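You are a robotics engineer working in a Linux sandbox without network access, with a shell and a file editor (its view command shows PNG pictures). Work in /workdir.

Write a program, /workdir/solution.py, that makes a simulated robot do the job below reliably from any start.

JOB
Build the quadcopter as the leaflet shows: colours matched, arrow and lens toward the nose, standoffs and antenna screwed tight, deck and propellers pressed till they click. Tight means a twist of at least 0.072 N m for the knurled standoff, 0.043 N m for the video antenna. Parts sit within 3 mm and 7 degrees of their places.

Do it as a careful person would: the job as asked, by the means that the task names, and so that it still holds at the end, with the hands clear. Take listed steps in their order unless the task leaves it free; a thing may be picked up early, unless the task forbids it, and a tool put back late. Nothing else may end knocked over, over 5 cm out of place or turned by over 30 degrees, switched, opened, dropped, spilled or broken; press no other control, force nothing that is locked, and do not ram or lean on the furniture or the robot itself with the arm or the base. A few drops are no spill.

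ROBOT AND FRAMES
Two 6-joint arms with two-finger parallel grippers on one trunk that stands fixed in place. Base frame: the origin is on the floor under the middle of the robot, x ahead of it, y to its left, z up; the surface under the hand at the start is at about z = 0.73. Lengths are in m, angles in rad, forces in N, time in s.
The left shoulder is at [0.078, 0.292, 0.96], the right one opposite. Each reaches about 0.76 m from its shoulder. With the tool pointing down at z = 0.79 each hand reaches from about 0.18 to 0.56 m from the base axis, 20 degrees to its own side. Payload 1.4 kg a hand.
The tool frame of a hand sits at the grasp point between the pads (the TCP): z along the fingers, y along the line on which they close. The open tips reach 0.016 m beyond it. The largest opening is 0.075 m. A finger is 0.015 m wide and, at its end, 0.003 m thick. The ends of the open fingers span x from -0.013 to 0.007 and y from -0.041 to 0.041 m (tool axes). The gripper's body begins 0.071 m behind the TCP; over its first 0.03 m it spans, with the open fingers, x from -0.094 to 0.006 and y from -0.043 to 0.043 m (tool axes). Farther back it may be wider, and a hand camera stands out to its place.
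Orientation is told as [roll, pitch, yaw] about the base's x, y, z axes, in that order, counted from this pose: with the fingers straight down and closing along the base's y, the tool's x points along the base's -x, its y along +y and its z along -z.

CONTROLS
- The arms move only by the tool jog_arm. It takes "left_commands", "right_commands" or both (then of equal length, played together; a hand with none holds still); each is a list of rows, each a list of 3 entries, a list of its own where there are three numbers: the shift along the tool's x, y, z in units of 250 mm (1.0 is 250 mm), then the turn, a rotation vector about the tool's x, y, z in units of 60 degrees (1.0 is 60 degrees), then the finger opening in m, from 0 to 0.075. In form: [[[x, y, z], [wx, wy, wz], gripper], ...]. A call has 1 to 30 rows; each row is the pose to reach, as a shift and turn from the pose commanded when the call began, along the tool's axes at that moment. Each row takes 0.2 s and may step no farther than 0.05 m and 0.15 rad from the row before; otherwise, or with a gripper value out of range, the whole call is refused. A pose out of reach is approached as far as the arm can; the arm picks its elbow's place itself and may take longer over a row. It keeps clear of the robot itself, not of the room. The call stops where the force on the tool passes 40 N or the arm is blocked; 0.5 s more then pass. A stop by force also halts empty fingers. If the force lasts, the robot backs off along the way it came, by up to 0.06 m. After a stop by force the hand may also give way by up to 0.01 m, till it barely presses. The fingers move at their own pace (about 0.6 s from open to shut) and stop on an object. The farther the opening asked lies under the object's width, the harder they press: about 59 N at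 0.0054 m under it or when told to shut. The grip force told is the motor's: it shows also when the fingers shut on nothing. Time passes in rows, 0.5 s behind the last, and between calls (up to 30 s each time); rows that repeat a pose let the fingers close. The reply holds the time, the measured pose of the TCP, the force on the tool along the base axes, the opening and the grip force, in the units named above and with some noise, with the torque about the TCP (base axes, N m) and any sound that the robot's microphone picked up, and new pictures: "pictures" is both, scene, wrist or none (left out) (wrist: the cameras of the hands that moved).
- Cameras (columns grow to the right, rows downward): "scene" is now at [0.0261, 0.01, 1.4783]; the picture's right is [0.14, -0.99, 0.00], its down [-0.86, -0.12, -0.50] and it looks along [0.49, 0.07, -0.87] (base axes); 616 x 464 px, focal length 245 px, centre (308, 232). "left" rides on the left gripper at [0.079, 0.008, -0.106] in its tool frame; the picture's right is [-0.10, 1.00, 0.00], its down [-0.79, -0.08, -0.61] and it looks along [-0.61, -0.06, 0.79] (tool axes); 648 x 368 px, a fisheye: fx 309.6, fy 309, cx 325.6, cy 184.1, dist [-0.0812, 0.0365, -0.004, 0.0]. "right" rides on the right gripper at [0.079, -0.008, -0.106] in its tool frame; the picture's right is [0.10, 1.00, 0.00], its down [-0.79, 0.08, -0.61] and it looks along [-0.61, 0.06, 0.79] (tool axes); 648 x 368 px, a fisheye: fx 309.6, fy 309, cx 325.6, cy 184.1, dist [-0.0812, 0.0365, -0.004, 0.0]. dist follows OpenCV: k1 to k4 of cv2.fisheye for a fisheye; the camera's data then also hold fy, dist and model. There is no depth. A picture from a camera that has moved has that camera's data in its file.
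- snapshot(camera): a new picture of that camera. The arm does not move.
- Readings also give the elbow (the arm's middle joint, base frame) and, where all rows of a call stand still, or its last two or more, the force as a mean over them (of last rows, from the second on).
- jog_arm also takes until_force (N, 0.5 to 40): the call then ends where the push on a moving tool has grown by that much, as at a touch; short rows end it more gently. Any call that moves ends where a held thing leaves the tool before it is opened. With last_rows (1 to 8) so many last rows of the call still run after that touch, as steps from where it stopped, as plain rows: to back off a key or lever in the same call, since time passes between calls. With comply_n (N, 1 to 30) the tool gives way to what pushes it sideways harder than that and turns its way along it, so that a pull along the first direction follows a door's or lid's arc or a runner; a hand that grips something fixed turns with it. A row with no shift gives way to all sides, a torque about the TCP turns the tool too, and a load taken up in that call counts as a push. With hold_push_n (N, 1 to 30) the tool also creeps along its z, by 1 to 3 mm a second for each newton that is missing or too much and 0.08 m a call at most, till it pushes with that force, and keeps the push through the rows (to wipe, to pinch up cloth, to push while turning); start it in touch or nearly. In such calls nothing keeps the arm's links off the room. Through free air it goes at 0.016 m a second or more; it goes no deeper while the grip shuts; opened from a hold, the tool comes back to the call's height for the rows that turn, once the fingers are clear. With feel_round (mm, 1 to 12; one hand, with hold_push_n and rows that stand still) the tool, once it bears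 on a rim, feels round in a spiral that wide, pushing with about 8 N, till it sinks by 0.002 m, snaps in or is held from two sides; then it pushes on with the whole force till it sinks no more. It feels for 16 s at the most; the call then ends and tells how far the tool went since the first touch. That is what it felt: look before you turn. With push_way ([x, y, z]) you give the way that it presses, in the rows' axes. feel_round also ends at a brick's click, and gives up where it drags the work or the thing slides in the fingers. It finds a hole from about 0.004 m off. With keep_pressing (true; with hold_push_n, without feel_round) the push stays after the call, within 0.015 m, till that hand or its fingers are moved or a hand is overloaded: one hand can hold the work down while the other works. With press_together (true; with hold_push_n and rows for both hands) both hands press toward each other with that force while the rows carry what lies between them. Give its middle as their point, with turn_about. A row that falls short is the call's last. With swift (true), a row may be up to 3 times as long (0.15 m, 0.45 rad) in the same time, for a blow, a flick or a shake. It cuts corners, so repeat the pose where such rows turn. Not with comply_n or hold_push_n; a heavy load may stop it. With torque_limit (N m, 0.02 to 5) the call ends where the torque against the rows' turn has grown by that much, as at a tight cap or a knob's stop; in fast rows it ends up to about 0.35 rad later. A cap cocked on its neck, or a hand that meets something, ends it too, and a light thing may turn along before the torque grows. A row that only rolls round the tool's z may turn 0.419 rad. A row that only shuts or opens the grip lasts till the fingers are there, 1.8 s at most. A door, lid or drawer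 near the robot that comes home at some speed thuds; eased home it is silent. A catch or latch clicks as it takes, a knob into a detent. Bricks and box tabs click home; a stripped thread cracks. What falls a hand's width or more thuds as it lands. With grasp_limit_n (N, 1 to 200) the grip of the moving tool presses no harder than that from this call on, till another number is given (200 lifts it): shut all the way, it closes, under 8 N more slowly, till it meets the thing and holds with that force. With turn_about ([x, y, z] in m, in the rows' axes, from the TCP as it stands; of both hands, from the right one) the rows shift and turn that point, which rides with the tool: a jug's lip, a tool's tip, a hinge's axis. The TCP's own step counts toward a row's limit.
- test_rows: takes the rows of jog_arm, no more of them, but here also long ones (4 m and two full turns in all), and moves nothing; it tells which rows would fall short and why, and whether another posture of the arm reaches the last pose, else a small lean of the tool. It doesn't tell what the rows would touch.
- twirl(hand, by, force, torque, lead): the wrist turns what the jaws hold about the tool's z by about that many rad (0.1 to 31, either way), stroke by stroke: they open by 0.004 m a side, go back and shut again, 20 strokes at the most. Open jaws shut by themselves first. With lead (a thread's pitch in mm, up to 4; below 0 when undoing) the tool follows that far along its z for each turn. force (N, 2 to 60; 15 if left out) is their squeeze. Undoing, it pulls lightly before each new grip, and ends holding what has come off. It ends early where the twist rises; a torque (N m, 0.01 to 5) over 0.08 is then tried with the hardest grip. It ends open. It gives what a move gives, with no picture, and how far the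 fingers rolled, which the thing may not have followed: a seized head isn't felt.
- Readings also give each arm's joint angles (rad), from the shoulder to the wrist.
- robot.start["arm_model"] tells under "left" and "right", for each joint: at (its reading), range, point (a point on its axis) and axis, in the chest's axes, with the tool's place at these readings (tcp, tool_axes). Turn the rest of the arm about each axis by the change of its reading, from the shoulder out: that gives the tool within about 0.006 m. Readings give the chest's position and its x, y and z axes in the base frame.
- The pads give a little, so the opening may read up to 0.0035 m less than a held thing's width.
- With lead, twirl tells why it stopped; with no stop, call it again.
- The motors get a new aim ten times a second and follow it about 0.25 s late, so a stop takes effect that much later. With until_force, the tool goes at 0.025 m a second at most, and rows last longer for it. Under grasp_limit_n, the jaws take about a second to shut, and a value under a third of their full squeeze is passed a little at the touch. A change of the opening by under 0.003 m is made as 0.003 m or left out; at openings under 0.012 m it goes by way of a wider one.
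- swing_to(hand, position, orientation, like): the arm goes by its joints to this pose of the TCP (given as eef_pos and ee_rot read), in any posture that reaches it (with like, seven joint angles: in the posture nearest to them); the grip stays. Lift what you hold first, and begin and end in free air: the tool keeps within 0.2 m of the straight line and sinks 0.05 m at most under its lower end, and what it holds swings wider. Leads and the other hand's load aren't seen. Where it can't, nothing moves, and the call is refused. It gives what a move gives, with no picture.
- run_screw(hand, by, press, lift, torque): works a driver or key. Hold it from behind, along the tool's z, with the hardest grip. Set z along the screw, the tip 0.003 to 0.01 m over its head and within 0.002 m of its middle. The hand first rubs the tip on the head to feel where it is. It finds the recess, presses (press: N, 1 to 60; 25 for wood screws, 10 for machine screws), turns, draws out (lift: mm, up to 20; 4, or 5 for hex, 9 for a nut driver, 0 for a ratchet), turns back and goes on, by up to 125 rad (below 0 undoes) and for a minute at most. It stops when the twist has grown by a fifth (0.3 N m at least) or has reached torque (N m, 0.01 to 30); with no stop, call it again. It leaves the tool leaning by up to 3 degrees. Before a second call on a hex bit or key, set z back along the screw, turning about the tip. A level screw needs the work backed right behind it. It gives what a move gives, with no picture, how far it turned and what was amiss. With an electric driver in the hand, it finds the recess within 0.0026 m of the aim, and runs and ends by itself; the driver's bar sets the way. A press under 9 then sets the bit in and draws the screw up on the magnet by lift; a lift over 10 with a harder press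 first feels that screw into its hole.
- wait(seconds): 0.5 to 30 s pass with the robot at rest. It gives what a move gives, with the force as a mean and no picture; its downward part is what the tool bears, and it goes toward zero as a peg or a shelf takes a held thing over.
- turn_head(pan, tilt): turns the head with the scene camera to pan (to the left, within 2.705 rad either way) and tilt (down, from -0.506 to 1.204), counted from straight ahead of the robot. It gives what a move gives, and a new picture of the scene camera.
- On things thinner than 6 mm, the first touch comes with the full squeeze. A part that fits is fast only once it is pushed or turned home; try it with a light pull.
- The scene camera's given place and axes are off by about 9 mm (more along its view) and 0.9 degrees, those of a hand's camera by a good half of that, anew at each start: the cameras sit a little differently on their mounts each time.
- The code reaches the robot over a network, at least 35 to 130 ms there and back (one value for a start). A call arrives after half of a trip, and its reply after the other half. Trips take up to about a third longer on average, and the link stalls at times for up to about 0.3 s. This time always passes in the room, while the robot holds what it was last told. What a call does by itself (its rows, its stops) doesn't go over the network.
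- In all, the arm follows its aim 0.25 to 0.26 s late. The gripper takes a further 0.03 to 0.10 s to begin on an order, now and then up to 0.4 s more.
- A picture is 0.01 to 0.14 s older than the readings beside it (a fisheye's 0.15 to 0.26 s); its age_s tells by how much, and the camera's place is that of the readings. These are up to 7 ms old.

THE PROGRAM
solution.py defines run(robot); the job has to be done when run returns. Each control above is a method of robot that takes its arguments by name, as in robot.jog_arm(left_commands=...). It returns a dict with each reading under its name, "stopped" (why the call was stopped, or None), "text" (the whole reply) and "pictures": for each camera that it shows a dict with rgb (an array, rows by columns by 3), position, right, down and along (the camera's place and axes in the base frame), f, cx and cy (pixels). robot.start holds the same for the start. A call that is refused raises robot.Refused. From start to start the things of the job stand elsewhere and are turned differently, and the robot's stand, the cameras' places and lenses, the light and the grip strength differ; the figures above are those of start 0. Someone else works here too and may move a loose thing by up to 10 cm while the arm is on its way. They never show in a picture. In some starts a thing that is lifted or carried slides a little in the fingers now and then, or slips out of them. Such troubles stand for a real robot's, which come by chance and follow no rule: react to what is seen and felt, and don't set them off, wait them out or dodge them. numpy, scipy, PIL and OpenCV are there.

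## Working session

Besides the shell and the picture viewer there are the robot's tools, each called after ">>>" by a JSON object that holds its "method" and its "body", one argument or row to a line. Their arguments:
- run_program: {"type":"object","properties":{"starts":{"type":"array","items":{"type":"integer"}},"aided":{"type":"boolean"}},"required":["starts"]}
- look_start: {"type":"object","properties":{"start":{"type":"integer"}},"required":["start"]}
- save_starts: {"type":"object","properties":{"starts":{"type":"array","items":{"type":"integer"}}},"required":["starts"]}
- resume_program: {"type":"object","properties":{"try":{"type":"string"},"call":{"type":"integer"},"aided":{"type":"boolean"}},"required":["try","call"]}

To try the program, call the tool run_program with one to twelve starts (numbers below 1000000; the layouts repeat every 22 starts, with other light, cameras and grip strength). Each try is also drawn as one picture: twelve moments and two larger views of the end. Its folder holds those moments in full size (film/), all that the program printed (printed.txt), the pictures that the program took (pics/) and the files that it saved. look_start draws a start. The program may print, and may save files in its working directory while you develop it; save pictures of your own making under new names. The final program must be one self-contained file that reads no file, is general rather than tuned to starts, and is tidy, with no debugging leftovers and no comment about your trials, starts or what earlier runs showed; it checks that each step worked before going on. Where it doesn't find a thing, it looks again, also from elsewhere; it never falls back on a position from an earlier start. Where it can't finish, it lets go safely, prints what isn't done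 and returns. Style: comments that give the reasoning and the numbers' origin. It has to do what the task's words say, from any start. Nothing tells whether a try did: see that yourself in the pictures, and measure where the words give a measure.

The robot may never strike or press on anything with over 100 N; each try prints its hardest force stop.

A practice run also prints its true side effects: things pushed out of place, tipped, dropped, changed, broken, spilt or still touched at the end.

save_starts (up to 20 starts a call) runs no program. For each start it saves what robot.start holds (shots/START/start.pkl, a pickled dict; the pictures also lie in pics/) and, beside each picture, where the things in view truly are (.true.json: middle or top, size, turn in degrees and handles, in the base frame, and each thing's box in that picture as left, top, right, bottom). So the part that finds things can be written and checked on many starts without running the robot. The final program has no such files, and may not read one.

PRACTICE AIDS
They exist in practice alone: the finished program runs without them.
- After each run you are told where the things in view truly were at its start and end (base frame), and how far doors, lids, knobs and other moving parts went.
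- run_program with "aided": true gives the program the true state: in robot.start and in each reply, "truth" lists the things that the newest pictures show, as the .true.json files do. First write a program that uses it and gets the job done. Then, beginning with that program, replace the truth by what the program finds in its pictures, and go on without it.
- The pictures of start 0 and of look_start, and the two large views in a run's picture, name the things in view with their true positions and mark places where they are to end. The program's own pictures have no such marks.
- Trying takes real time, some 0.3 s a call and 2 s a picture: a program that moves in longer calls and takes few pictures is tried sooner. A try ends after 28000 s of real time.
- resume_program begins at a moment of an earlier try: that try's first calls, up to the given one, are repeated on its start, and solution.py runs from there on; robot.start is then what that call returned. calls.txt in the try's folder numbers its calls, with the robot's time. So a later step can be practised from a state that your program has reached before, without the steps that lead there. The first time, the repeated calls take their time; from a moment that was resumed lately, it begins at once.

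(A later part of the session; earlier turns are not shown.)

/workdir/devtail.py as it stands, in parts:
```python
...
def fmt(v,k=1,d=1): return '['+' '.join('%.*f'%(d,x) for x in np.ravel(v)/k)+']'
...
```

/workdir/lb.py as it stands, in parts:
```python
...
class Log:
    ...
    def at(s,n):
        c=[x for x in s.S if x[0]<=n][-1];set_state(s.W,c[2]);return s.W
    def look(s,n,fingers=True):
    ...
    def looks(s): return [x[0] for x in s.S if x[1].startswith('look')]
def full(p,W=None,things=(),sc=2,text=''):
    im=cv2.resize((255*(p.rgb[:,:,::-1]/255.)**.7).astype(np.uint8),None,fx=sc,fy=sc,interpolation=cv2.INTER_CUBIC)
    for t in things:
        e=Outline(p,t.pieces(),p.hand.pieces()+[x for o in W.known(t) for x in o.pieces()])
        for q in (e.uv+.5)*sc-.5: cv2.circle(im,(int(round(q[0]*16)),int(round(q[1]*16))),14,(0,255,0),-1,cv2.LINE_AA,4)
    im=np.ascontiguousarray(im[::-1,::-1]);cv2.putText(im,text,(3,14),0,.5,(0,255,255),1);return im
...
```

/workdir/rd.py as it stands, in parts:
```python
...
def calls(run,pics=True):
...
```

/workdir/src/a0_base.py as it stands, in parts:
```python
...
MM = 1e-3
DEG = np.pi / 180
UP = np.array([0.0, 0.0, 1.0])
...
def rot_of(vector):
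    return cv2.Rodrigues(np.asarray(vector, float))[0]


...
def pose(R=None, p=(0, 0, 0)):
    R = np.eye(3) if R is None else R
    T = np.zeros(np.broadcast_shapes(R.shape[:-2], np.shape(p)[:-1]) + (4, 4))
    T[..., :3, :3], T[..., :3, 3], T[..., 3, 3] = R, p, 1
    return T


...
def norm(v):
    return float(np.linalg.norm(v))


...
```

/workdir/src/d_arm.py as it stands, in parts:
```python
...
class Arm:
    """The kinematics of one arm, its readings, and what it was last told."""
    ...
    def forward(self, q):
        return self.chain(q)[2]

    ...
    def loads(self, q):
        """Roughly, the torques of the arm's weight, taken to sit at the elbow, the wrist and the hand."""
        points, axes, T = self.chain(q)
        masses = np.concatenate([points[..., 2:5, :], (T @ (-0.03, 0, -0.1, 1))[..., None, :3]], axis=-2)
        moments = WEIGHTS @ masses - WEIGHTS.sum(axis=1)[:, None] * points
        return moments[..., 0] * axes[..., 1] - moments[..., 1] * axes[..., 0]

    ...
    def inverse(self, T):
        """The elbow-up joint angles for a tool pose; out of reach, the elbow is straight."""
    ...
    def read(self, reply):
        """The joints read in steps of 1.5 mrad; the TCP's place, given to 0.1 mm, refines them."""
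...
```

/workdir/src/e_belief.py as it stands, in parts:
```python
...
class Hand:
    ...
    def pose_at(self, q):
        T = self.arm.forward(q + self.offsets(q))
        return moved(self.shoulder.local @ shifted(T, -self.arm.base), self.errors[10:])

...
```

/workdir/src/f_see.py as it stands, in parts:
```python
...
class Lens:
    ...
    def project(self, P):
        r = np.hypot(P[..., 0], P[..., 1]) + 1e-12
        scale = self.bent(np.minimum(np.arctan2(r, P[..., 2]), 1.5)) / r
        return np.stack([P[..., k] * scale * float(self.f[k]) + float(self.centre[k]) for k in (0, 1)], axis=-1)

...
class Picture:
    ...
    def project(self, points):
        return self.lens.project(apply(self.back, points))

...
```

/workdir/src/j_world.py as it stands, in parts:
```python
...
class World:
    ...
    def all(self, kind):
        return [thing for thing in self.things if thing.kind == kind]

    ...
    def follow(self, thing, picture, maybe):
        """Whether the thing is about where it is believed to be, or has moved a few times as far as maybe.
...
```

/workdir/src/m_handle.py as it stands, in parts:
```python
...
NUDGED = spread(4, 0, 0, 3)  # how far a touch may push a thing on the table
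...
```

View /workdir/v/a.png

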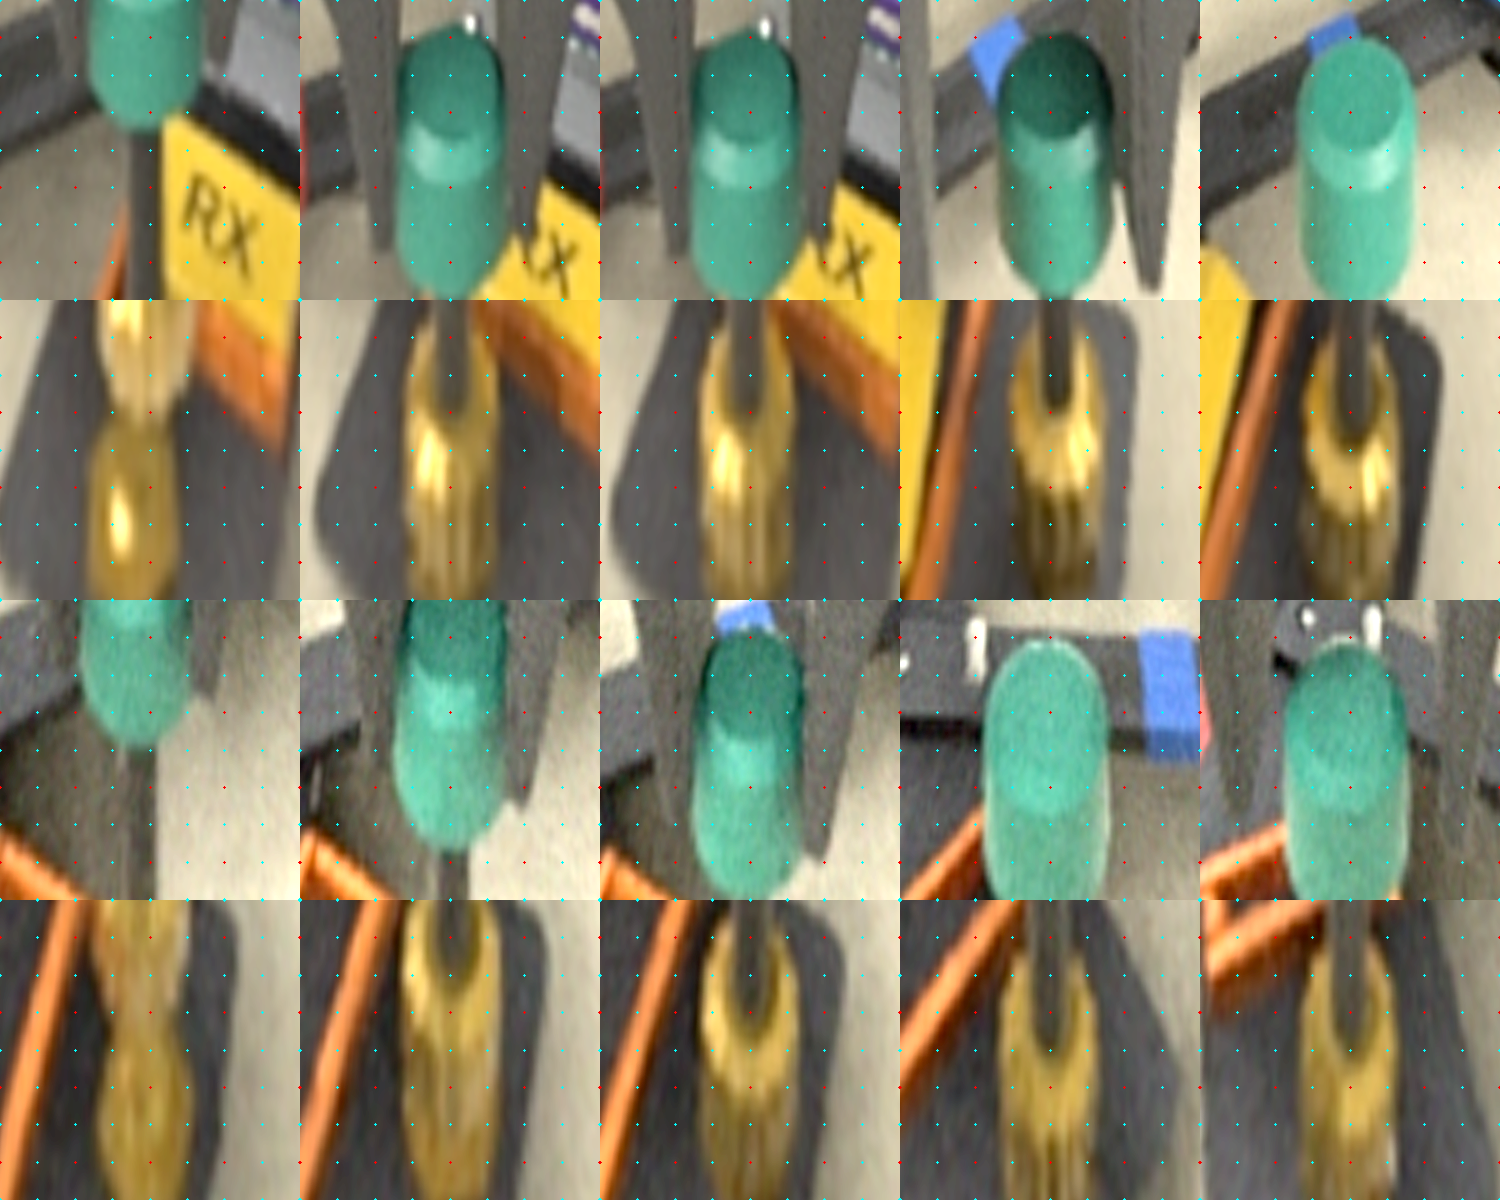

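```bash
cd /workdir && cat > lg <<'E'
#!/bin/bash
# lg run from to
awk -v a=$2 -v b=$3 '$1>=a && $1<=b' runs/${1/_/_start}/log.txt | grep -v "fit fingers" | cut -d' ' -f1,3- | sed 's/  */ /g' | cut -c1-${4:-170}
E
chmod +x lg; cat > t5.py <<'E'
exec(open('lb.py').read())
for run,n in (('012_44',73),('012_57',208),('012_46',154),('012_46',257),('012_58',234)):
    L=Log(run);W=L.at(n-1);name,kw,r=L.C[n][:3];h=W.hands['right_commands' in kw]
    print(run,n,h.name,len(kw[h.name+'_commands']),'cmd',fmt(kw[h.name+'_commands'][-1][0],.004),'F',r[h.name+'_ft_force'],r.get(h.name+'_mean force'))
    for k in range(n-4,n+2):
        c=L.C[k]
        if c[0]!='snapshot': h.arm.read(c[2]);print('   ',k,c[0],fmt(h.pose_at(h.arm.q)[:3,3],MM),fmt(h.arm.q,1,3),fmt(h.arm.force))
E
./py t5.py; ./lg 012_44 68 82; ./lg 012_57 204 208; ./lg 012_46 149 154;./lg 012_46 252 257; ./lg 012_58 226 234
```

```text
68 fit frame q0.78 n649 [-0.6 -0.7 -0.2][0.0 0.0 -0.1]
68 fit red arm q0.61 n226 [0.4 -0.1 0.2][0.0 0.0 -0.0]
68 sits [0.2 -0.1 0.8][-0.2 -0.0 0.2]
68 fit red arm q0.62 n226 [-0.1 -0.3 -0.3][0.0 -0.1 -0.1]
68 STEP red arm
68 plan red arm [674 522 748] left lean 53 cost 17.2 to None [582 -288 714] pad [127.3 -0.0 35.2]
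69 look left gap 33.8 F [-3.0 -3.1 0.2]
71 fit red arm q0.73 n248 [0.2 -2.0 1.0][0.1 0.4 0.1]
73 TROUBLE a finger met something at the red arm
73 STEP red arm
74 plan red arm [674 521 748] left lean 53 cost 16.9 to None [555 -315 714] pad [127.3 0.0 31.9]
75 look left gap 33.8 F [-2.9 -1.1 0.7]
77 fit red arm q0.65 n238 [1.6 -0.2 -1.2][-0.1 0.4 -0.3]
81 picked, gap 26.5 of 27.4
82 look left gap 26.5 F [-2.0 3.8 -0.3]
205 look right gap 67.3 F [-2.6 -0.0 0.1]
206 fit battery q0.97 n226 [0.7 2.9 0.8][-0.1 0.5 -0.2]
208 TROUBLE a finger met something at the battery
208 STEP battery
151 look left gap 24.0 F [-4.5 -0.3 0.1]
152 fit blue arm q0.81 n185 [-0.1 -0.1 -0.8][-0.1 0.3 0.2]
154 TROUBLE a finger met something at the blue arm
154 STEP blue arm
252 fit flight controller q0.81 n229 [-0.8 -1.0 -0.6][-0.1 -0.3 0.2]
252 STEP receiver
252 plan receiver [220 -240 737] left lean 19 cost 2.4 to 1 [328 -127 744] pad [2.8 0.0 19.4]
253 look left gap 23.2 F [-1.1 3.9 0.1]
255 fit receiver q0.70 n85 SHIFT [-0.9 -1.6 3.8][0.0 1.1 -3.6]
257 TROUBLE a finger met something at the receiver
257 STEP receiver
226 look right gap 16.7 F [0.8 0.2 -1.0]
228 fit standoff q0.51 n70 [0.0 1.6 0.4][-0.0 0.4 -0.2]
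228 fit standoff q0.52 n70 [0.0 1.6 0.4][-0.0 0.4 -0.2]
228 plan standoff [328 -71 736] left lean 37 cost 11.3 to None [288 -13 730] pad [3.3 -3.3 16.7]
231 look left gap 18.9 F [-0.5 1.9 0.9]
232 fit standoff q0.42 n61 [-2.1 0.8 -1.1][0.1 -0.2 -0.3]
232 fit standoff q0.42 n61 [0.0 0.0 0.0][0.0 0.0 0.0]
234 TROUBLE a finger met something at the standoff
234 STEP standoffTraceback (most recent call last):
  File "/workdir/t5.py", line 4, in <module>
    print(run,n,h.name,len(kw[h.name+'_commands']),'cmd',fmt(kw[h.name+'_commands'][-1][0],.004),'F',r[h.name+'_ft_force'],r.get(h.name+'_mean force'))
                                                         ^^^
NameError: name 'fmt' is not defined. Did you mean: 'Fit'?
```

```bash
cd /workdir && cat >> lb.py <<'E'
def fmt(v,k=1,d=1): return '['+' '.join('%.*f'%(d,x) for x in np.ravel(v)/k)+']'
def fstep(d): return fmt(d[:3],MM)+fmt(d[3:],DEG)
def crop(p,at,size=300,half=75,text='',W=None,things=()):
    im=full(p,W,things,2);uv=p.project(np.array([at]))[0]*2;H,Wd=im.shape[:2];c=np.array([Wd-uv[0],H-uv[1]])
    M=np.array([[1,0,2*half-c[0]],[0,1,2*half-c[1]]])*size/(4*half);im=cv2.warpAffine(im,M,(size,size),flags=cv2.INTER_CUBIC);cv2.putText(im,text,(3,14),0,.5,(0,255,255),1);return im
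def sheet(ims,cols):
    ims=list(ims)+[ims[0]*0]*(-len(ims)%cols);cv2.imwrite('v/a.png',np.vstack([np.hstack(ims[k:k+cols]) for k in range(0,len(ims),cols)]))
def nearest(W,kind,at): return min(W.all(kind),key=lambda t:norm(t.middle-at))
E
cat > t5.py <<'E'
exec(open('lb.py').read())
ims=[]
for run,n,kind in (('012_44',73,'red arm'),('012_57',208,'battery'),('012_46',154,'blue arm'),('012_46',257,'receiver'),('012_58',234,'standoff'),('012_57',139,'clamp plate'),('012_57',148,'clamp plate')):
    L=Log(run);W,h,p=L.look(n-1);t=nearest(W,kind,h.pose[:3,3]);W.follow(t,p,NUDGED);ims.append(crop(p,t.middle if 'arm' not in kind else (t.middle+h.pose[:3,3]-.045*UP)/2,370,70,run+' %d'%n,W,[t]));print(run,n,fmt(t.middle,MM),fmt(t.pose[:3,2],1,2),'lean',fmt(h.pose[:3,2],1,2))
    for k in range(n-2,n+1):
        c=L.C[k]
        if c[0]!='snapshot': h.arm.read(c[2]);print('   ',k,c[0],fmt(h.pose_at(h.arm.q)[:3,3],MM),fmt(h.arm.q,1,3),fmt(h.arm.force),fmt(h.arm.gap,MM))
sheet(ims,4)
E
./py t5.py
```

```text
012_44 73 [674.2 521.1 747.8] [0.14 -0.02 0.99] lean [0.68 -0.43 -0.60]
    72 jog_arm [618.6 534.2 786.7] [-0.548 1.323 0.641 0.682 0.771 -0.808] [2.6 2.5 3.9] [33.8]
    73 jog_arm [619.7 536.0 785.3] [-0.548 1.335 0.620 0.688 0.782 -0.798] [-2.9 0.0 5.5] [33.8]
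012_57 208 [667.2 -305.5 743.4] [-0.00 0.01 1.00] lean [0.49 -0.17 -0.85]
    207 jog_arm [662.5 -304.1 764.4] [0.025 1.253 0.744 0.571 1.723 0.281] [-7.0 -1.4 0.7] [67.3]
    208 jog_arm [663.4 -303.8 759.2] [0.025 1.262 0.747 0.555 1.723 0.281] [0.5 -1.0 0.3] [67.3]
012_46 154 [609.8 337.6 747.9] [0.14 -0.00 0.99] lean [0.39 0.00 -0.92]
    153 jog_arm [616.2 338.2 760.3] [-0.084 1.182 0.857 0.667 1.529 -0.063] [-2.8 -0.4 1.1] [24.0]
    154 jog_arm [618.9 337.0 758.8] [-0.082 1.187 0.855 0.653 1.527 -0.066] [0.4 0.3 -0.3] [24.0]
012_46 257 [219.2 -242.8 735.6] [-0.08 0.04 1.00] lean [0.07 -0.31 -0.95]
    256 jog_arm [215.1 -233.6 765.0] [1.293 1.259 0.667 0.843 1.527 -0.253] [-0.7 1.4 1.3] [23.2]
    257 jog_arm [224.1 -235.2 759.5] [1.285 1.281 0.648 0.831 1.548 -0.251] [0.4 3.3 2.8] [23.2]
012_58 234 [327.6 -72.0 735.9] [-0.96 -0.27 0.00] lean [0.58 0.16 -0.80]
    233 jog_arm [325.4 -73.7 761.6] [1.238 0.983 1.532 0.637 2.176 -1.660] [0.6 1.7 1.1] [18.9]
    234 jog_arm [326.2 -75.5 760.3] [1.237 0.989 1.525 0.632 2.176 -1.658] [0.0 1.9 1.8] [18.9]
012_57 139 [365.2 -76.8 745.5] [-0.00 0.04 1.00] lean [0.12 -0.09 -0.99]
    137 jog_arm [361.7 -76.3 760.7] [0.856 1.045 1.105 0.817 1.587 0.405] [-0.6 0.8 1.7] [65.5]
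    138 jog_arm [365.6 -77.7 752.8] [0.851 1.067 1.096 0.797 1.587 0.408] [-0.1 -0.3 0.2] [65.5]
    139 jog_arm [366.0 -78.0 753.4] [0.850 1.071 1.085 0.806 1.585 0.410] [-0.3 0.3 1.7] [27.0]
012_57 148 [364.9 -78.3 745.8] [0.01 0.05 1.00] lean [-0.01 -0.04 -1.00]
    146 jog_arm [366.8 -76.2 759.0] [0.947 1.087 1.032 0.966 1.518 -1.236] [2.0 -2.4 0.7] [65.0]
    147 jog_arm [367.7 -76.5 751.4] [0.946 1.099 1.040 0.942 1.518 -1.237] [-0.3 0.3 0.6] [65.0]
    148 jog_arm [367.4 -76.9 751.5] [0.946 1.097 1.044 0.939 1.515 -1.237] [0.0 0.0 2.4] [27.0]
```

View /workdir/v/a.png

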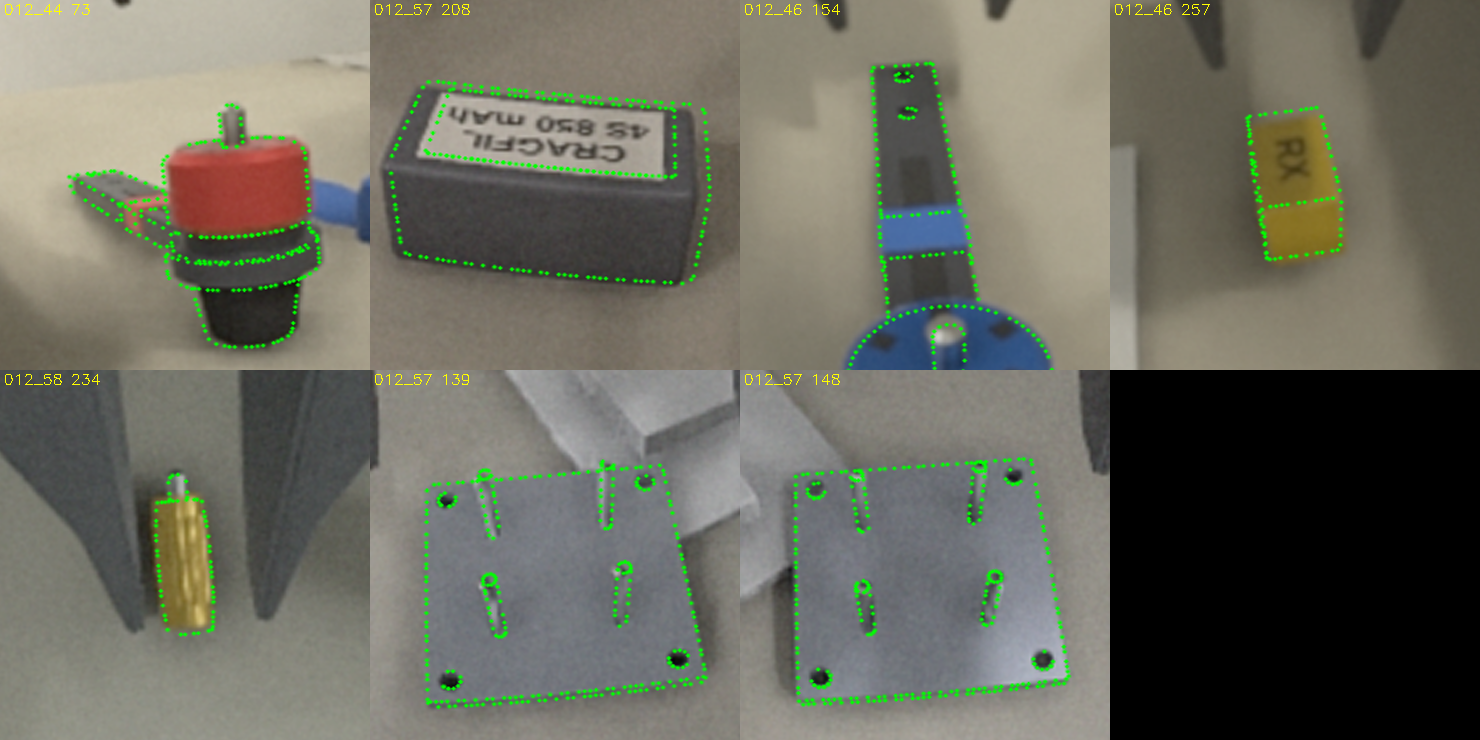

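```bash
cd /workdir && cat learn2.py | head -50
```

```text
exec(open('boot.py').read())
D={};Q={}
for k in (0,1):
    d,q=pickle.load(open(f'v/px{k}.pkl','rb'))
    for kind in d: D.setdefault(kind,[]).extend(d[kind]);Q.setdefault(kind,[]).extend(q[kind])
names=list(PAINTS);np.set_printoptions(precision=3)
for kind in D:
    X=np.vstack(D[kind]);print(kind,np.mean(Q[kind],0))
    for pa in np.unique(X[:,0]).astype(int):
        x=X[X[:,0]==pa]
        if len(x)<150: continue
        top=x[x[:,1]>.7,2];side=x[x[:,1]<.4,2];h=np.median(x[:,3:],0);u=unit(h);sd=lambda v:(np.percentile(v,88)-np.percentile(v,12))/2.35 if len(v)>20 else 0
        print('   %-7s'%names[pa],len(x),np.array([np.median(top) if len(top) else 0,np.median(side) if len(side) else 0,sd(top),*h,sd(x[:,3:]@u),sd(x[:,3:]@[-u[1],u[0]])]),TONES[pa])
```

```bash
cd /workdir && cat > lag.py <<'E'
exec(open('lb.py').read())
def lags(run):
    C=calls(run,False);out=[];arms={n:Arm(n,C[0][2]) for n in('left','right')};cmd={n:a.forward(a.q) for n,a in arms.items()};hist={n:[a.q] for n,a in arms.items()}
    for i,c in enumerate(C[1:],1):
        name,kw,r=c[:3]
        if name=='snapshot': continue
        if not isinstance(r,dict) or r['stopped'] or 'out of reach' in r['text'] or name=='twirl' or 'hold_push_n' in kw: break
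        for n,a in arms.items():
            q0=a.q;a.read(r);rows=kw.get(n+'_commands')
            if not rows: continue
            P=np.array([cmd[n]@pose(rot_of(np.array(w)*60*DEG),np.array(s)*.25) for s,w,g in rows]);cmd[n]=P[-1];hist[n]+=list(a.inverse(P))
            q=a.q;k=i+1
            while k<len(C) and C[k][0]=='wait': a.read(C[k][2]);k+=1
            H=np.array(hist[n][-12:]);d=np.diff(H,axis=0);last=np.array([next((x for x in d[::-1,j] if abs(x)>1e-4),0) for j in range(6)])
            out.append(dict(run=run,n=i,q=a.q,creep=a.q-q,step=a.q-q0,lag=hist[n][-1]-a.q,last=last,load=a.loads(a.q),F=a.force,z=a.forward(a.q)[2,3],rows=len(rows),hand=n,waited=k>i+1,gap=a.gap))
    return out
E
cat > t5.py <<'E'
exec(open('lag.py').read())
np.set_printoptions(precision=1,suppress=True,linewidth=200)
R=[lags(r[5:]) for r in sorted(glob.glob('runs/012_start*')+glob.glob('runs/010*')) if r[-2:] not in('60','61') or '010' in r]
im=np.full((900,1500,3),255,np.uint8)
for k,O in enumerate(R):
  col=tuple(int(x) for x in cv2.applyColorMap(np.uint8([[k*255//len(R)]]),cv2.COLORMAP_JET)[0,0])
  for o in O:
    for j in range(6):
        if abs(o['step'][j])>.006 and np.sign(o['step'][j])==np.sign(o['last'][j]) and (o['waited'] or norm(o['step'])<.2):
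            x=j%3*500+250+o['load'][j]*(20,40,60,200,200,200)[j]-(0,200,100,0,0,0)[j];y=j//3*450+225-o['lag'][j]*7000
            cv2.circle(im,(int(x),int(y)),3,col,-1 if o['step'][j]>0 else 1)
for r in (0,1):
    for g in range(-3,4): cv2.line(im,(0,r*450+225+g*70),(1500,r*450+225+g*70),(200,200,200) if g else (0,0,0))
cv2.imwrite('v/a.png',im);print([(O[0]['run'],len(O)) for O in R]);L=np.array([o['load'] for O in R for o in O]);print(L.min(0),L.max(0))
E
./py t5.py
```

```text
[('010_start44', 166), ('010_start57', 35), ('010_start58', 99), ('010_start62', 39), ('012_start44', 130), ('012_start45', 40), ('012_start46', 24), ('012_start49', 55), ('012_start57', 113), ('012_start58', 165)]
[-0.   2.1  1.9 -0.3 -0.3 -0. ] [-0.  11.7  4.7  0.9  0.2  0. ]
```

View /workdir/v/a.png

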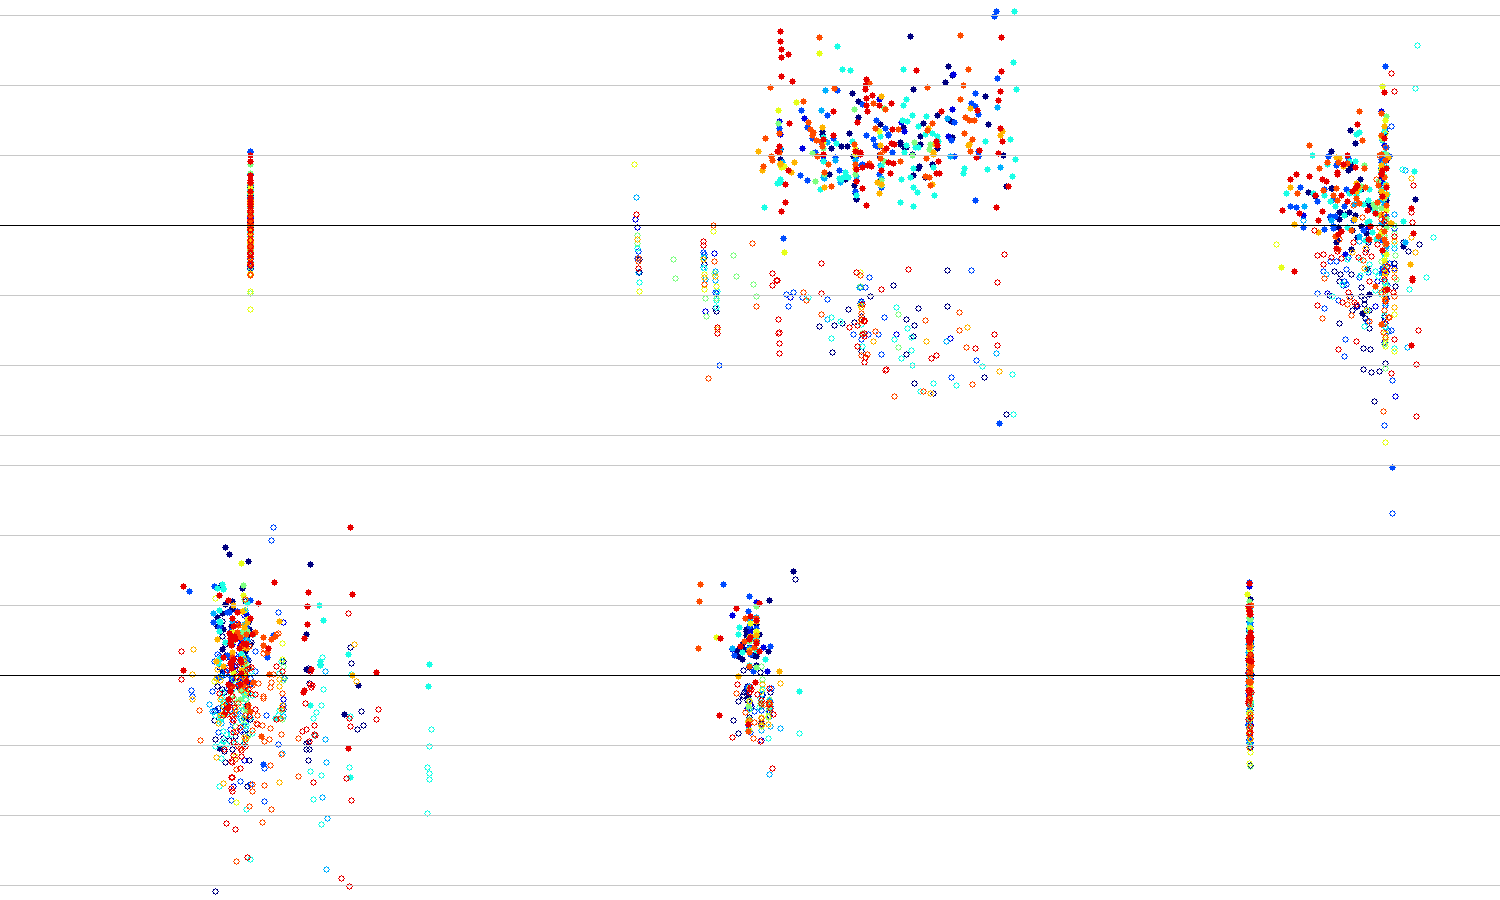

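```bash
cd /workdir && sed -i 's/F=a.force,/F=a.force,tau=a.jacobian(a.q,a.forward(a.q)[:3,3]).T@np.r_[a.force,a.torque],mean=n+"_mean force" in r,/' lag.py && cat > t5.py <<'E'
exec(open('lag.py').read())
np.set_printoptions(precision=4,suppress=True,linewidth=200)
R=[lags(r[5:]) for r in sorted(glob.glob('runs/012_start*')+glob.glob('runs/010*')) if r[-2:] not in('60','61') or '010' in r]
O=[o for O in R for o in O];G=sorted({(o['run'],o['hand']) for o in O})
def rob(X,y):
    w=np.ones(len(y))
    for _ in range(10): b=np.linalg.lstsq(X*w[:,None],y*w,rcond=None)[0];r=y-X@b;s=1.48*np.median(abs(r));w=1/np.sqrt(1+(r/s/2)**2)
    return b,s
for j in range(6):
    S=[o for o in O if abs(o['step'][j])>.006 and np.sign(o['step'][j])==np.sign(o['last'][j]) and (o['waited'] or norm(o['step'])<.2) and o['z']>.8]
    g=np.array([[k==(o['run'],o['hand']) for k in G] for o in S],float);sg=np.array([np.sign(o['step'][j]) for o in S]);l=np.array([o['load'][j] for o in S]);y=np.array([o['lag'][j] for o in S])
    b,s=rob(np.c_[sg,sg*abs(l),l,g],y);print(j,len(S),b[:3],'res %.4f'%s,'offsets',np.std(b[3:]))
    S=[o for o in O if (o['waited'] or norm(o['step'])<.2)];g=np.array([[k==(o['run'],o['hand']) for k in G] for o in S],float)
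    y=np.array([o['tau'][j] for o in S]);b,s=rob(np.c_[[o['lag'][j] for o in S],g],y);print('     tau/lag',b[0],'res %.3f of %.3f'%(s,y.std()))
E
./py t5.py
```

```text
0 181 [ 0.0028  0.     -0.    ] res 0.0020 offsets 0.0014525028998554044
     tau/lag -17.46861334197575 res 0.124 of 0.191
1 239 [ 0.0046  0.0009 -0.0007] res 0.0035 offsets 0.0010719706321906763
     tau/lag -18.809538125232862 res 0.416 of 0.638
2 241 [0.0025 0.0012 0.0044] res 0.0052 offsets 0.0021899810961720583
     tau/lag -33.24646344692126 res 0.350 of 0.506
3 234 [ 0.0033  0.0019 -0.0026] res 0.0047 offsets 0.001897768486766391
     tau/lag -8.466004327956961 res 0.305 of 0.344
4 141 [0.0043 0.0118 0.0064] res 0.0024 offsets 0.0008968500895529457
     tau/lag -1.9075287018536402 res 0.073 of 0.081
5 201 [ 0.0051 -0.1168  0.1698] res 0.0026 offsets 0.001071707639606809
     tau/lag -2.8558286646953435 res 0.041 of 0.050
```

```bash
cd /workdir && cat > t5.py <<'E'
exec(open('lb.py').read())
ims=[]
for run,n,kind,m in (('012_44',193,'power board',197),('012_58',271,'battery',276),('012_45',74,'frame',78),('012_45',117,'blue arm',122)):
    L=Log(run);h='left' if 'left_commands' in L.C[n][1] else 'right'
    print(run,[(k,L.C[k][0][0],L.C[k][2][h+'_finger_gap'],L.C[k][2][h+'_finger_force'],L.C[k][2][h+'_eef_pos'][2]) for k in range(n-2,n+3) if L.C[k][0]!='snapshot'])
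    W,h,p=L.look(n-1);ims.append(full(p,sc=.75,text=run))
    k=[x for x in L.looks() if x>n][0];W,h,p=L.look(k);ims.append(full(p,sc=.75,text=str(k)))
    k=[x for x in L.looks() if x>n][1];W,h,p=L.look(k);ims.append(full(p,sc=.75,text=str(k)))
sheet(ims,3)
E
./py t5.py; ./lg 012_44 187 194 | grep -E "plan|pick";./lg 012_58 270 291 | grep -v fit; ./lg 012_45 66 80| grep -v fit; ./lg 012_45 107 129| grep -v fit
```

```text
012_44 [(191, 'j', 0.0428, 0.0, 0.7524), (192, 'j', 0.035, 59.3, 0.7523), (193, 'j', 0.0, 37.0, 0.7971), (194, 'j', 0.0, 36.8, 0.8004), (195, 'j', 0.0, 37.0, 0.8434)]
012_58 [(269, 'w', 0.0432, 2.1, 0.8016), (271, 'j', 0.0381, 7.2, 0.8042), (272, 'j', 0.0367, 0.2, 0.8484), (273, 'j', 0.0367, 0.1, 0.8504)]
012_45 [(72, 'j', 0.0711, 0.0, 0.76), (73, 'j', 0.0631, 50.0, 0.76), (74, 'j', 0.0, 38.1, 0.8038), (75, 'j', 0.0, 38.0, 0.8059), (76, 'j', 0.0, 37.7, 0.8491)]
012_45 [(115, 'j', 0.0148, 50.2, 0.7639), (116, 'j', 0.0148, 49.8, 0.8082), (117, 'j', 0.0, 38.4, 0.8112), (118, 'j', 0.0, 38.6, 0.8533), (119, 'j', 0.0232, 0.1, 0.7993)]
187 plan power board [322 -52 735] left lean 0 cost 2.8 to 1 [400 90 753] pad [0.0 0.0 8.7]
270 sits [0.1 1.9 -0.6][-1.0 0.3 -0.1]
270 STEP battery
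270 plan battery [344 -269 744] right lean 22 cost 3.2 to 0 [408 112 786] pad [-0.0 -6.5 21.5]
271 STOP stopped in row 9 (right hand): the held thing left the tool; the commanded pose is now the measured one
271 TROUBLE stopped in row 9 (right hand): the held thing left the tool; the commanded pose is now the measured one
271 STEP battery
272 STOP stopped in row 4 (right hand): the held thing left the tool; the commanded pose is now the measured one
273 plan battery [344 -269 744] right lean 22 cost 3.2 to 0 [408 112 786] pad [-0.0 -6.5 21.5]
276 look right gap 36.7 F [1.3 0.7 -0.3]
281 picked, gap 29.4 of 30.0
282 look right gap 29.4 F [-2.8 -3.0 -1.5]
283 TROUBLE the frame isn't where it was
284 look right gap 29.4 F [0.5 -0.9 -0.9]
290 look right gap 35.4 F [0.2 0.6 -0.8]
291 SOUND heard: thud
66 missing []
66 STEP frame
66 plan frame [312 -45 746] left lean 0 cost 2.4 to 0 [300 -40 730] pad [0.0 0.0 17.3]
69 look left gap 71.1 F [-1.0 1.5 0.4]
74 STOP stopped in row 4 (left hand): the held thing left the tool; the commanded pose is now the measured one
75 TROUBLE the frame has slipped out
75 STEP frame
76 look_at [311 -41 791]
78 look left gap 39.9 F [1.3 -1.7 0.3]
80 look left gap 39.9 F [0.9 -1.5 -0.1]
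107 STEP blue arm
107 plan blue arm [418 261 754] left lean 8 cost 3.1 to 1 [300 -39 730] pad [62.8 0.0 20.6]
111 look left gap 22.4 F [-0.4 0.4 0.4]
116 picked, gap 14.8 of 15.9
117 STOP stopped in row 16 (left hand): the held thing left the tool; the commanded pose is now the measured one
117 TROUBLE stopped in row 16 (left hand): the held thing left the tool; the commanded pose is now the measured one
117 STEP blue arm
118 plan blue arm [573 319 748] left lean 15 cost 3.4 to 0 [300 -39 730] pad [62.8 0.0 20.6]
120 look left gap 23.2 F [0.4 -0.3 0.3]
125 picked, gap 14.8 of 15.9
126 look left gap 14.8 F [-0.5 1.1 0.0]
128 off seat [-2.5 1.0 36.6][0.6 0.4 -0.3]
129 TROUBLE a pose was out of reach
```

View /workdir/v/a.png

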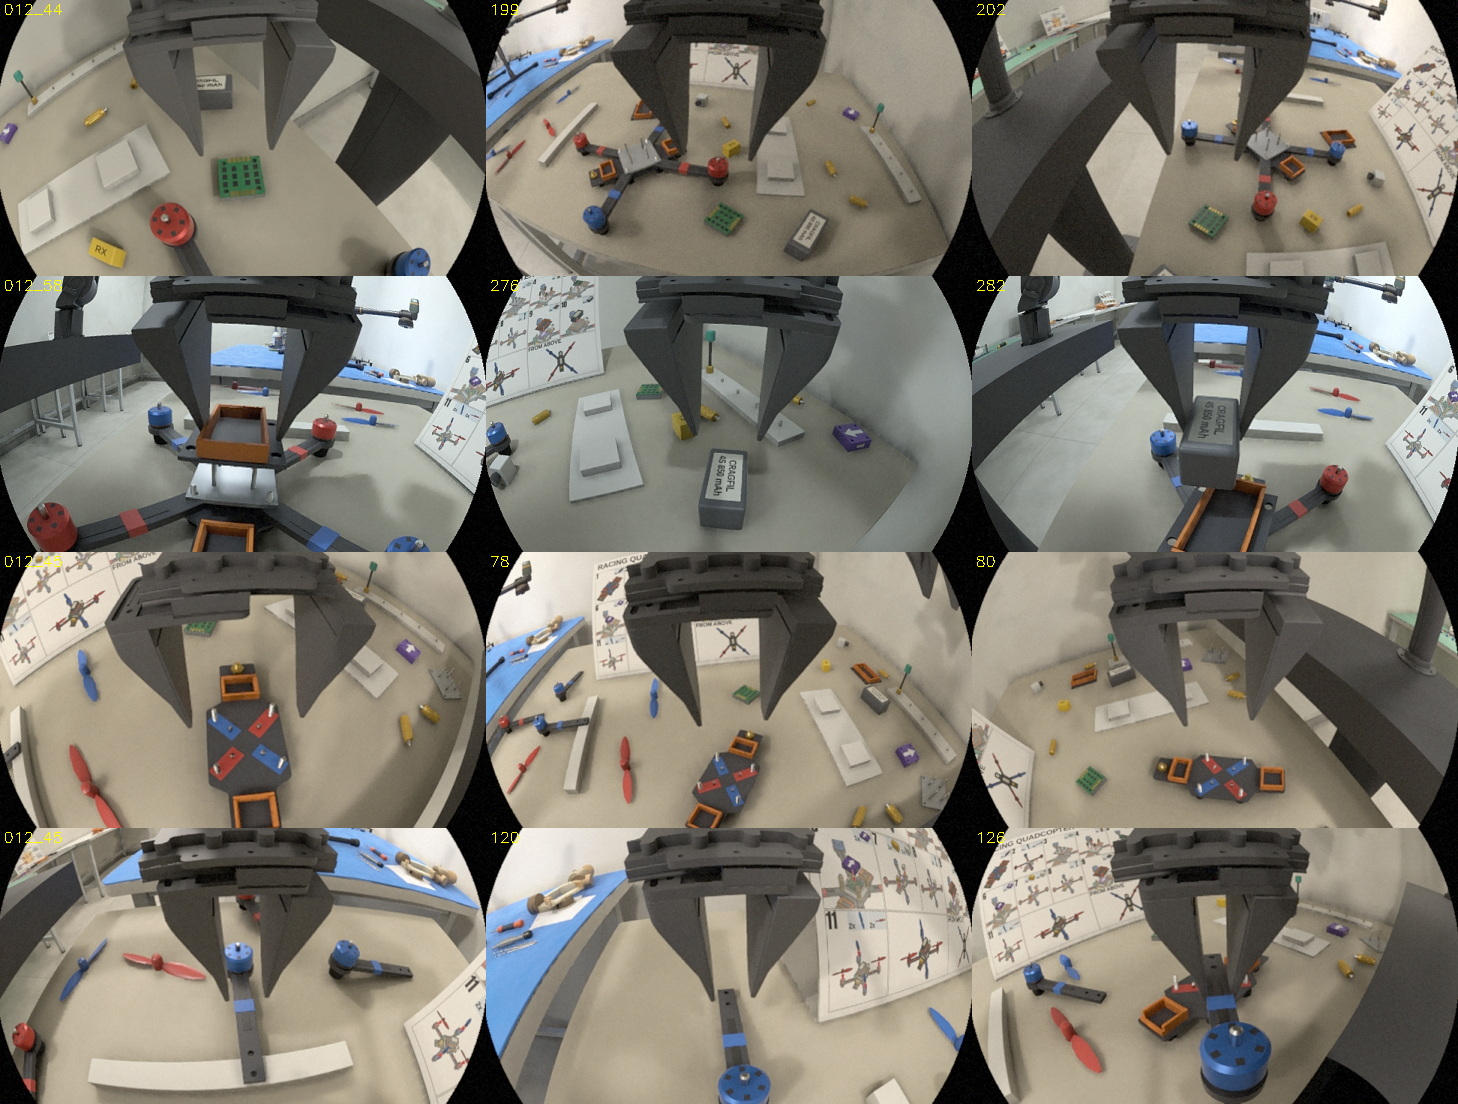

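```bash
cd /workdir && ./lg 012_49 88 118 110| grep -v "fit frame q0.[6-9].*[0-9] \[-*0" ; echo; ./lg 012_57 104 115 110; echo;  ./lg 012_58 73 105 110 | grep -v "look"
```

```text
88 TROUBLE a pose was out of reach
88 STEP blue arm
92 plan blue arm [502 143 748] left lean 7 cost 3.2 to 0 [341 -10 730] pad [65.9 0.0 20.6]
95 look left gap 22.6 F [-2.8 0.5 0.3]
96 fit blue arm q0.78 n279 [-0.3 0.1 -0.5][0.1 0.1 -0.1]
100 picked, gap 14.8 of 15.9
101 look left gap 14.8 F [-0.3 -0.1 0.6]
103 fit blue arm q0.61 n346 [0.2 0.2 -0.2][-0.1 0.1 -0.0]
103 fit frame q0.43 n365 [-0.1 -0.9 0.1][0.1 -0.0 -0.1]
103 fit frame q0.42 n364 [0.0 0.0 0.0][0.0 0.0 0.0]
103 off seat [-1.4 0.5 37.3][0.3 0.0 -0.1]
105 hop 0 aim [0.0 0.0] landed [-0.4 -0.9 0.3]
107 hop 1 aim [0.0 0.2] landed [-0.2 -1.3 0.8]
108 look left gap 14.8 F [0.4 0.1 -1.1]
109 fit blue arm q0.62 n339 [-0.1 0.1 -0.1][-0.1 -0.1 0.0]
109 fit frame q0.42 n372 [0.0 0.0 0.0][0.0 0.0 0.0]
109 fit frame q0.42 n372 [0.0 0.0 0.0][0.0 0.0 0.0]
109 TROUBLE the frame isn't where it was
111 look left gap 14.8 F [-1.9 0.0 -0.3]
112 fit blue arm q0.71 n354 [0.1 -0.1 0.0][0.2 0.0 -0.0]
116 look left gap 20.8 F [-0.5 0.3 -1.2]
118 fit blue arm q0.71 n259 [0.1 -0.5 0.1][-0.1 0.4 0.5]
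118 STEP blue arm
118 look_at [344 -14 746]

106 picked, gap 26.5 of 27.4
107 look left gap 26.5 F [1.8 0.4 -1.1]
108 fit blue arm q0.74 n347 [-0.2 2.0 -1.1][-1.8 1.3 0.8]
108 fit frame q0.79 n218 [-0.7 -0.7 0.3][0.1 -0.2 0.0]
108 off seat [-2.4 -1.4 42.1][-1.7 1.6 -0.4]
110 hop 0 aim [0.0 0.0] landed [-0.6 0.1 -3.7]
111 lowered -1.1 F [-1.1 0.1 7.8]
113 look left gap 32.4 F [0.2 0.4 -1.3]
115 fit frame q0.79 n236 [-0.1 -0.4 0.3][0.2 -0.1 -0.1]
115 fit blue arm q0.67 n271 SHIFT [-2.5 -5.7 -8.3][1.2 4.4 -2.5]
115 sits [-0.7 2.3 2.1][-3.8 -1.8 2.0]
115 TROUBLE the blue arm doesn't sit right
115 STEP blue arm

74 picked, gap 15.1 of 15.9
77 fit red arm q0.81 n276 [0.4 -0.1 -0.7][-0.1 0.3 0.2]
77 fit frame q0.72 n334 [1.4 -0.8 0.2][0.2 0.1 0.2]
77 off seat [0.2 3.4 37.5][0.6 0.7 -0.1]
79 hop 0 aim [0.0 0.0] landed [1.5 1.1 0.6]
81 hop 1 aim [0.0 0.0] landed [-0.1 1.5 0.9]
83 fit red arm q0.81 n280 [0.0 0.0 -0.3][-0.0 -0.2 -0.0]
83 fit frame q0.71 n328 [0.2 -0.0 -0.1][0.1 0.1 0.0]
83 off seat [-1.0 2.4 19.1][0.8 0.2 0.3]
84 hop 2 aim [0.0 -0.2] landed [1.7 0.2 0.8]
86 hop 3 aim [0.0 -0.2] landed [2.9 -1.1 0.9]
88 hop 4 aim [0.0 -0.2] landed [2.4 -1.9 0.5]
90 fit red arm q0.80 n283 [-0.0 0.0 -0.2][-0.0 -0.1 -0.0]
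90 fit frame q0.69 n300 [-0.6 0.0 -0.4][0.0 -0.1 -0.1]
90 off seat [-0.4 0.2 19.1][0.2 -0.0 0.3]
91 hop 5 aim [0.0 -0.2] landed [3.0 -1.7 0.3]
93 hop 6 aim [0.0 -0.2] landed [1.4 -3.0 0.0]
95 hop 7 aim [0.0 -0.2] landed [2.4 -1.9 0.0]
97 fit red arm q0.80 n279 [-0.0 0.0 -0.2][0.0 -0.1 -0.0]
97 fit frame q0.69 n300 [-0.3 0.0 -0.1][-0.0 -0.0 -0.0]
97 off seat [-0.2 -0.8 21.5][0.0 -0.2 0.1]
98 hop 8 aim [0.0 -0.2] landed [1.7 -1.3 -0.2]
100 hop 9 aim [-0.2 -0.2] landed [0.9 -0.9 -0.1]
102 hop 10 aim [-0.2 0.0] landed [0.9 -2.1 0.0]
104 fit red arm q0.82 n267 SHIFT [-0.2 0.1 -1.1][0.0 -0.9 -0.1]
104 fit frame q0.70 n299 [-0.1 -0.1 -0.1][-0.0 -0.0 -0.0]
104 off seat [-0.7 -0.0 22.7][0.7 -0.7 0.1]
105 hop 11 aim [-0.2 0.0] landed [0.9 -0.5 0.4]
105 TROUBLE the red arm doesn't go on
105 STEP red arm
```

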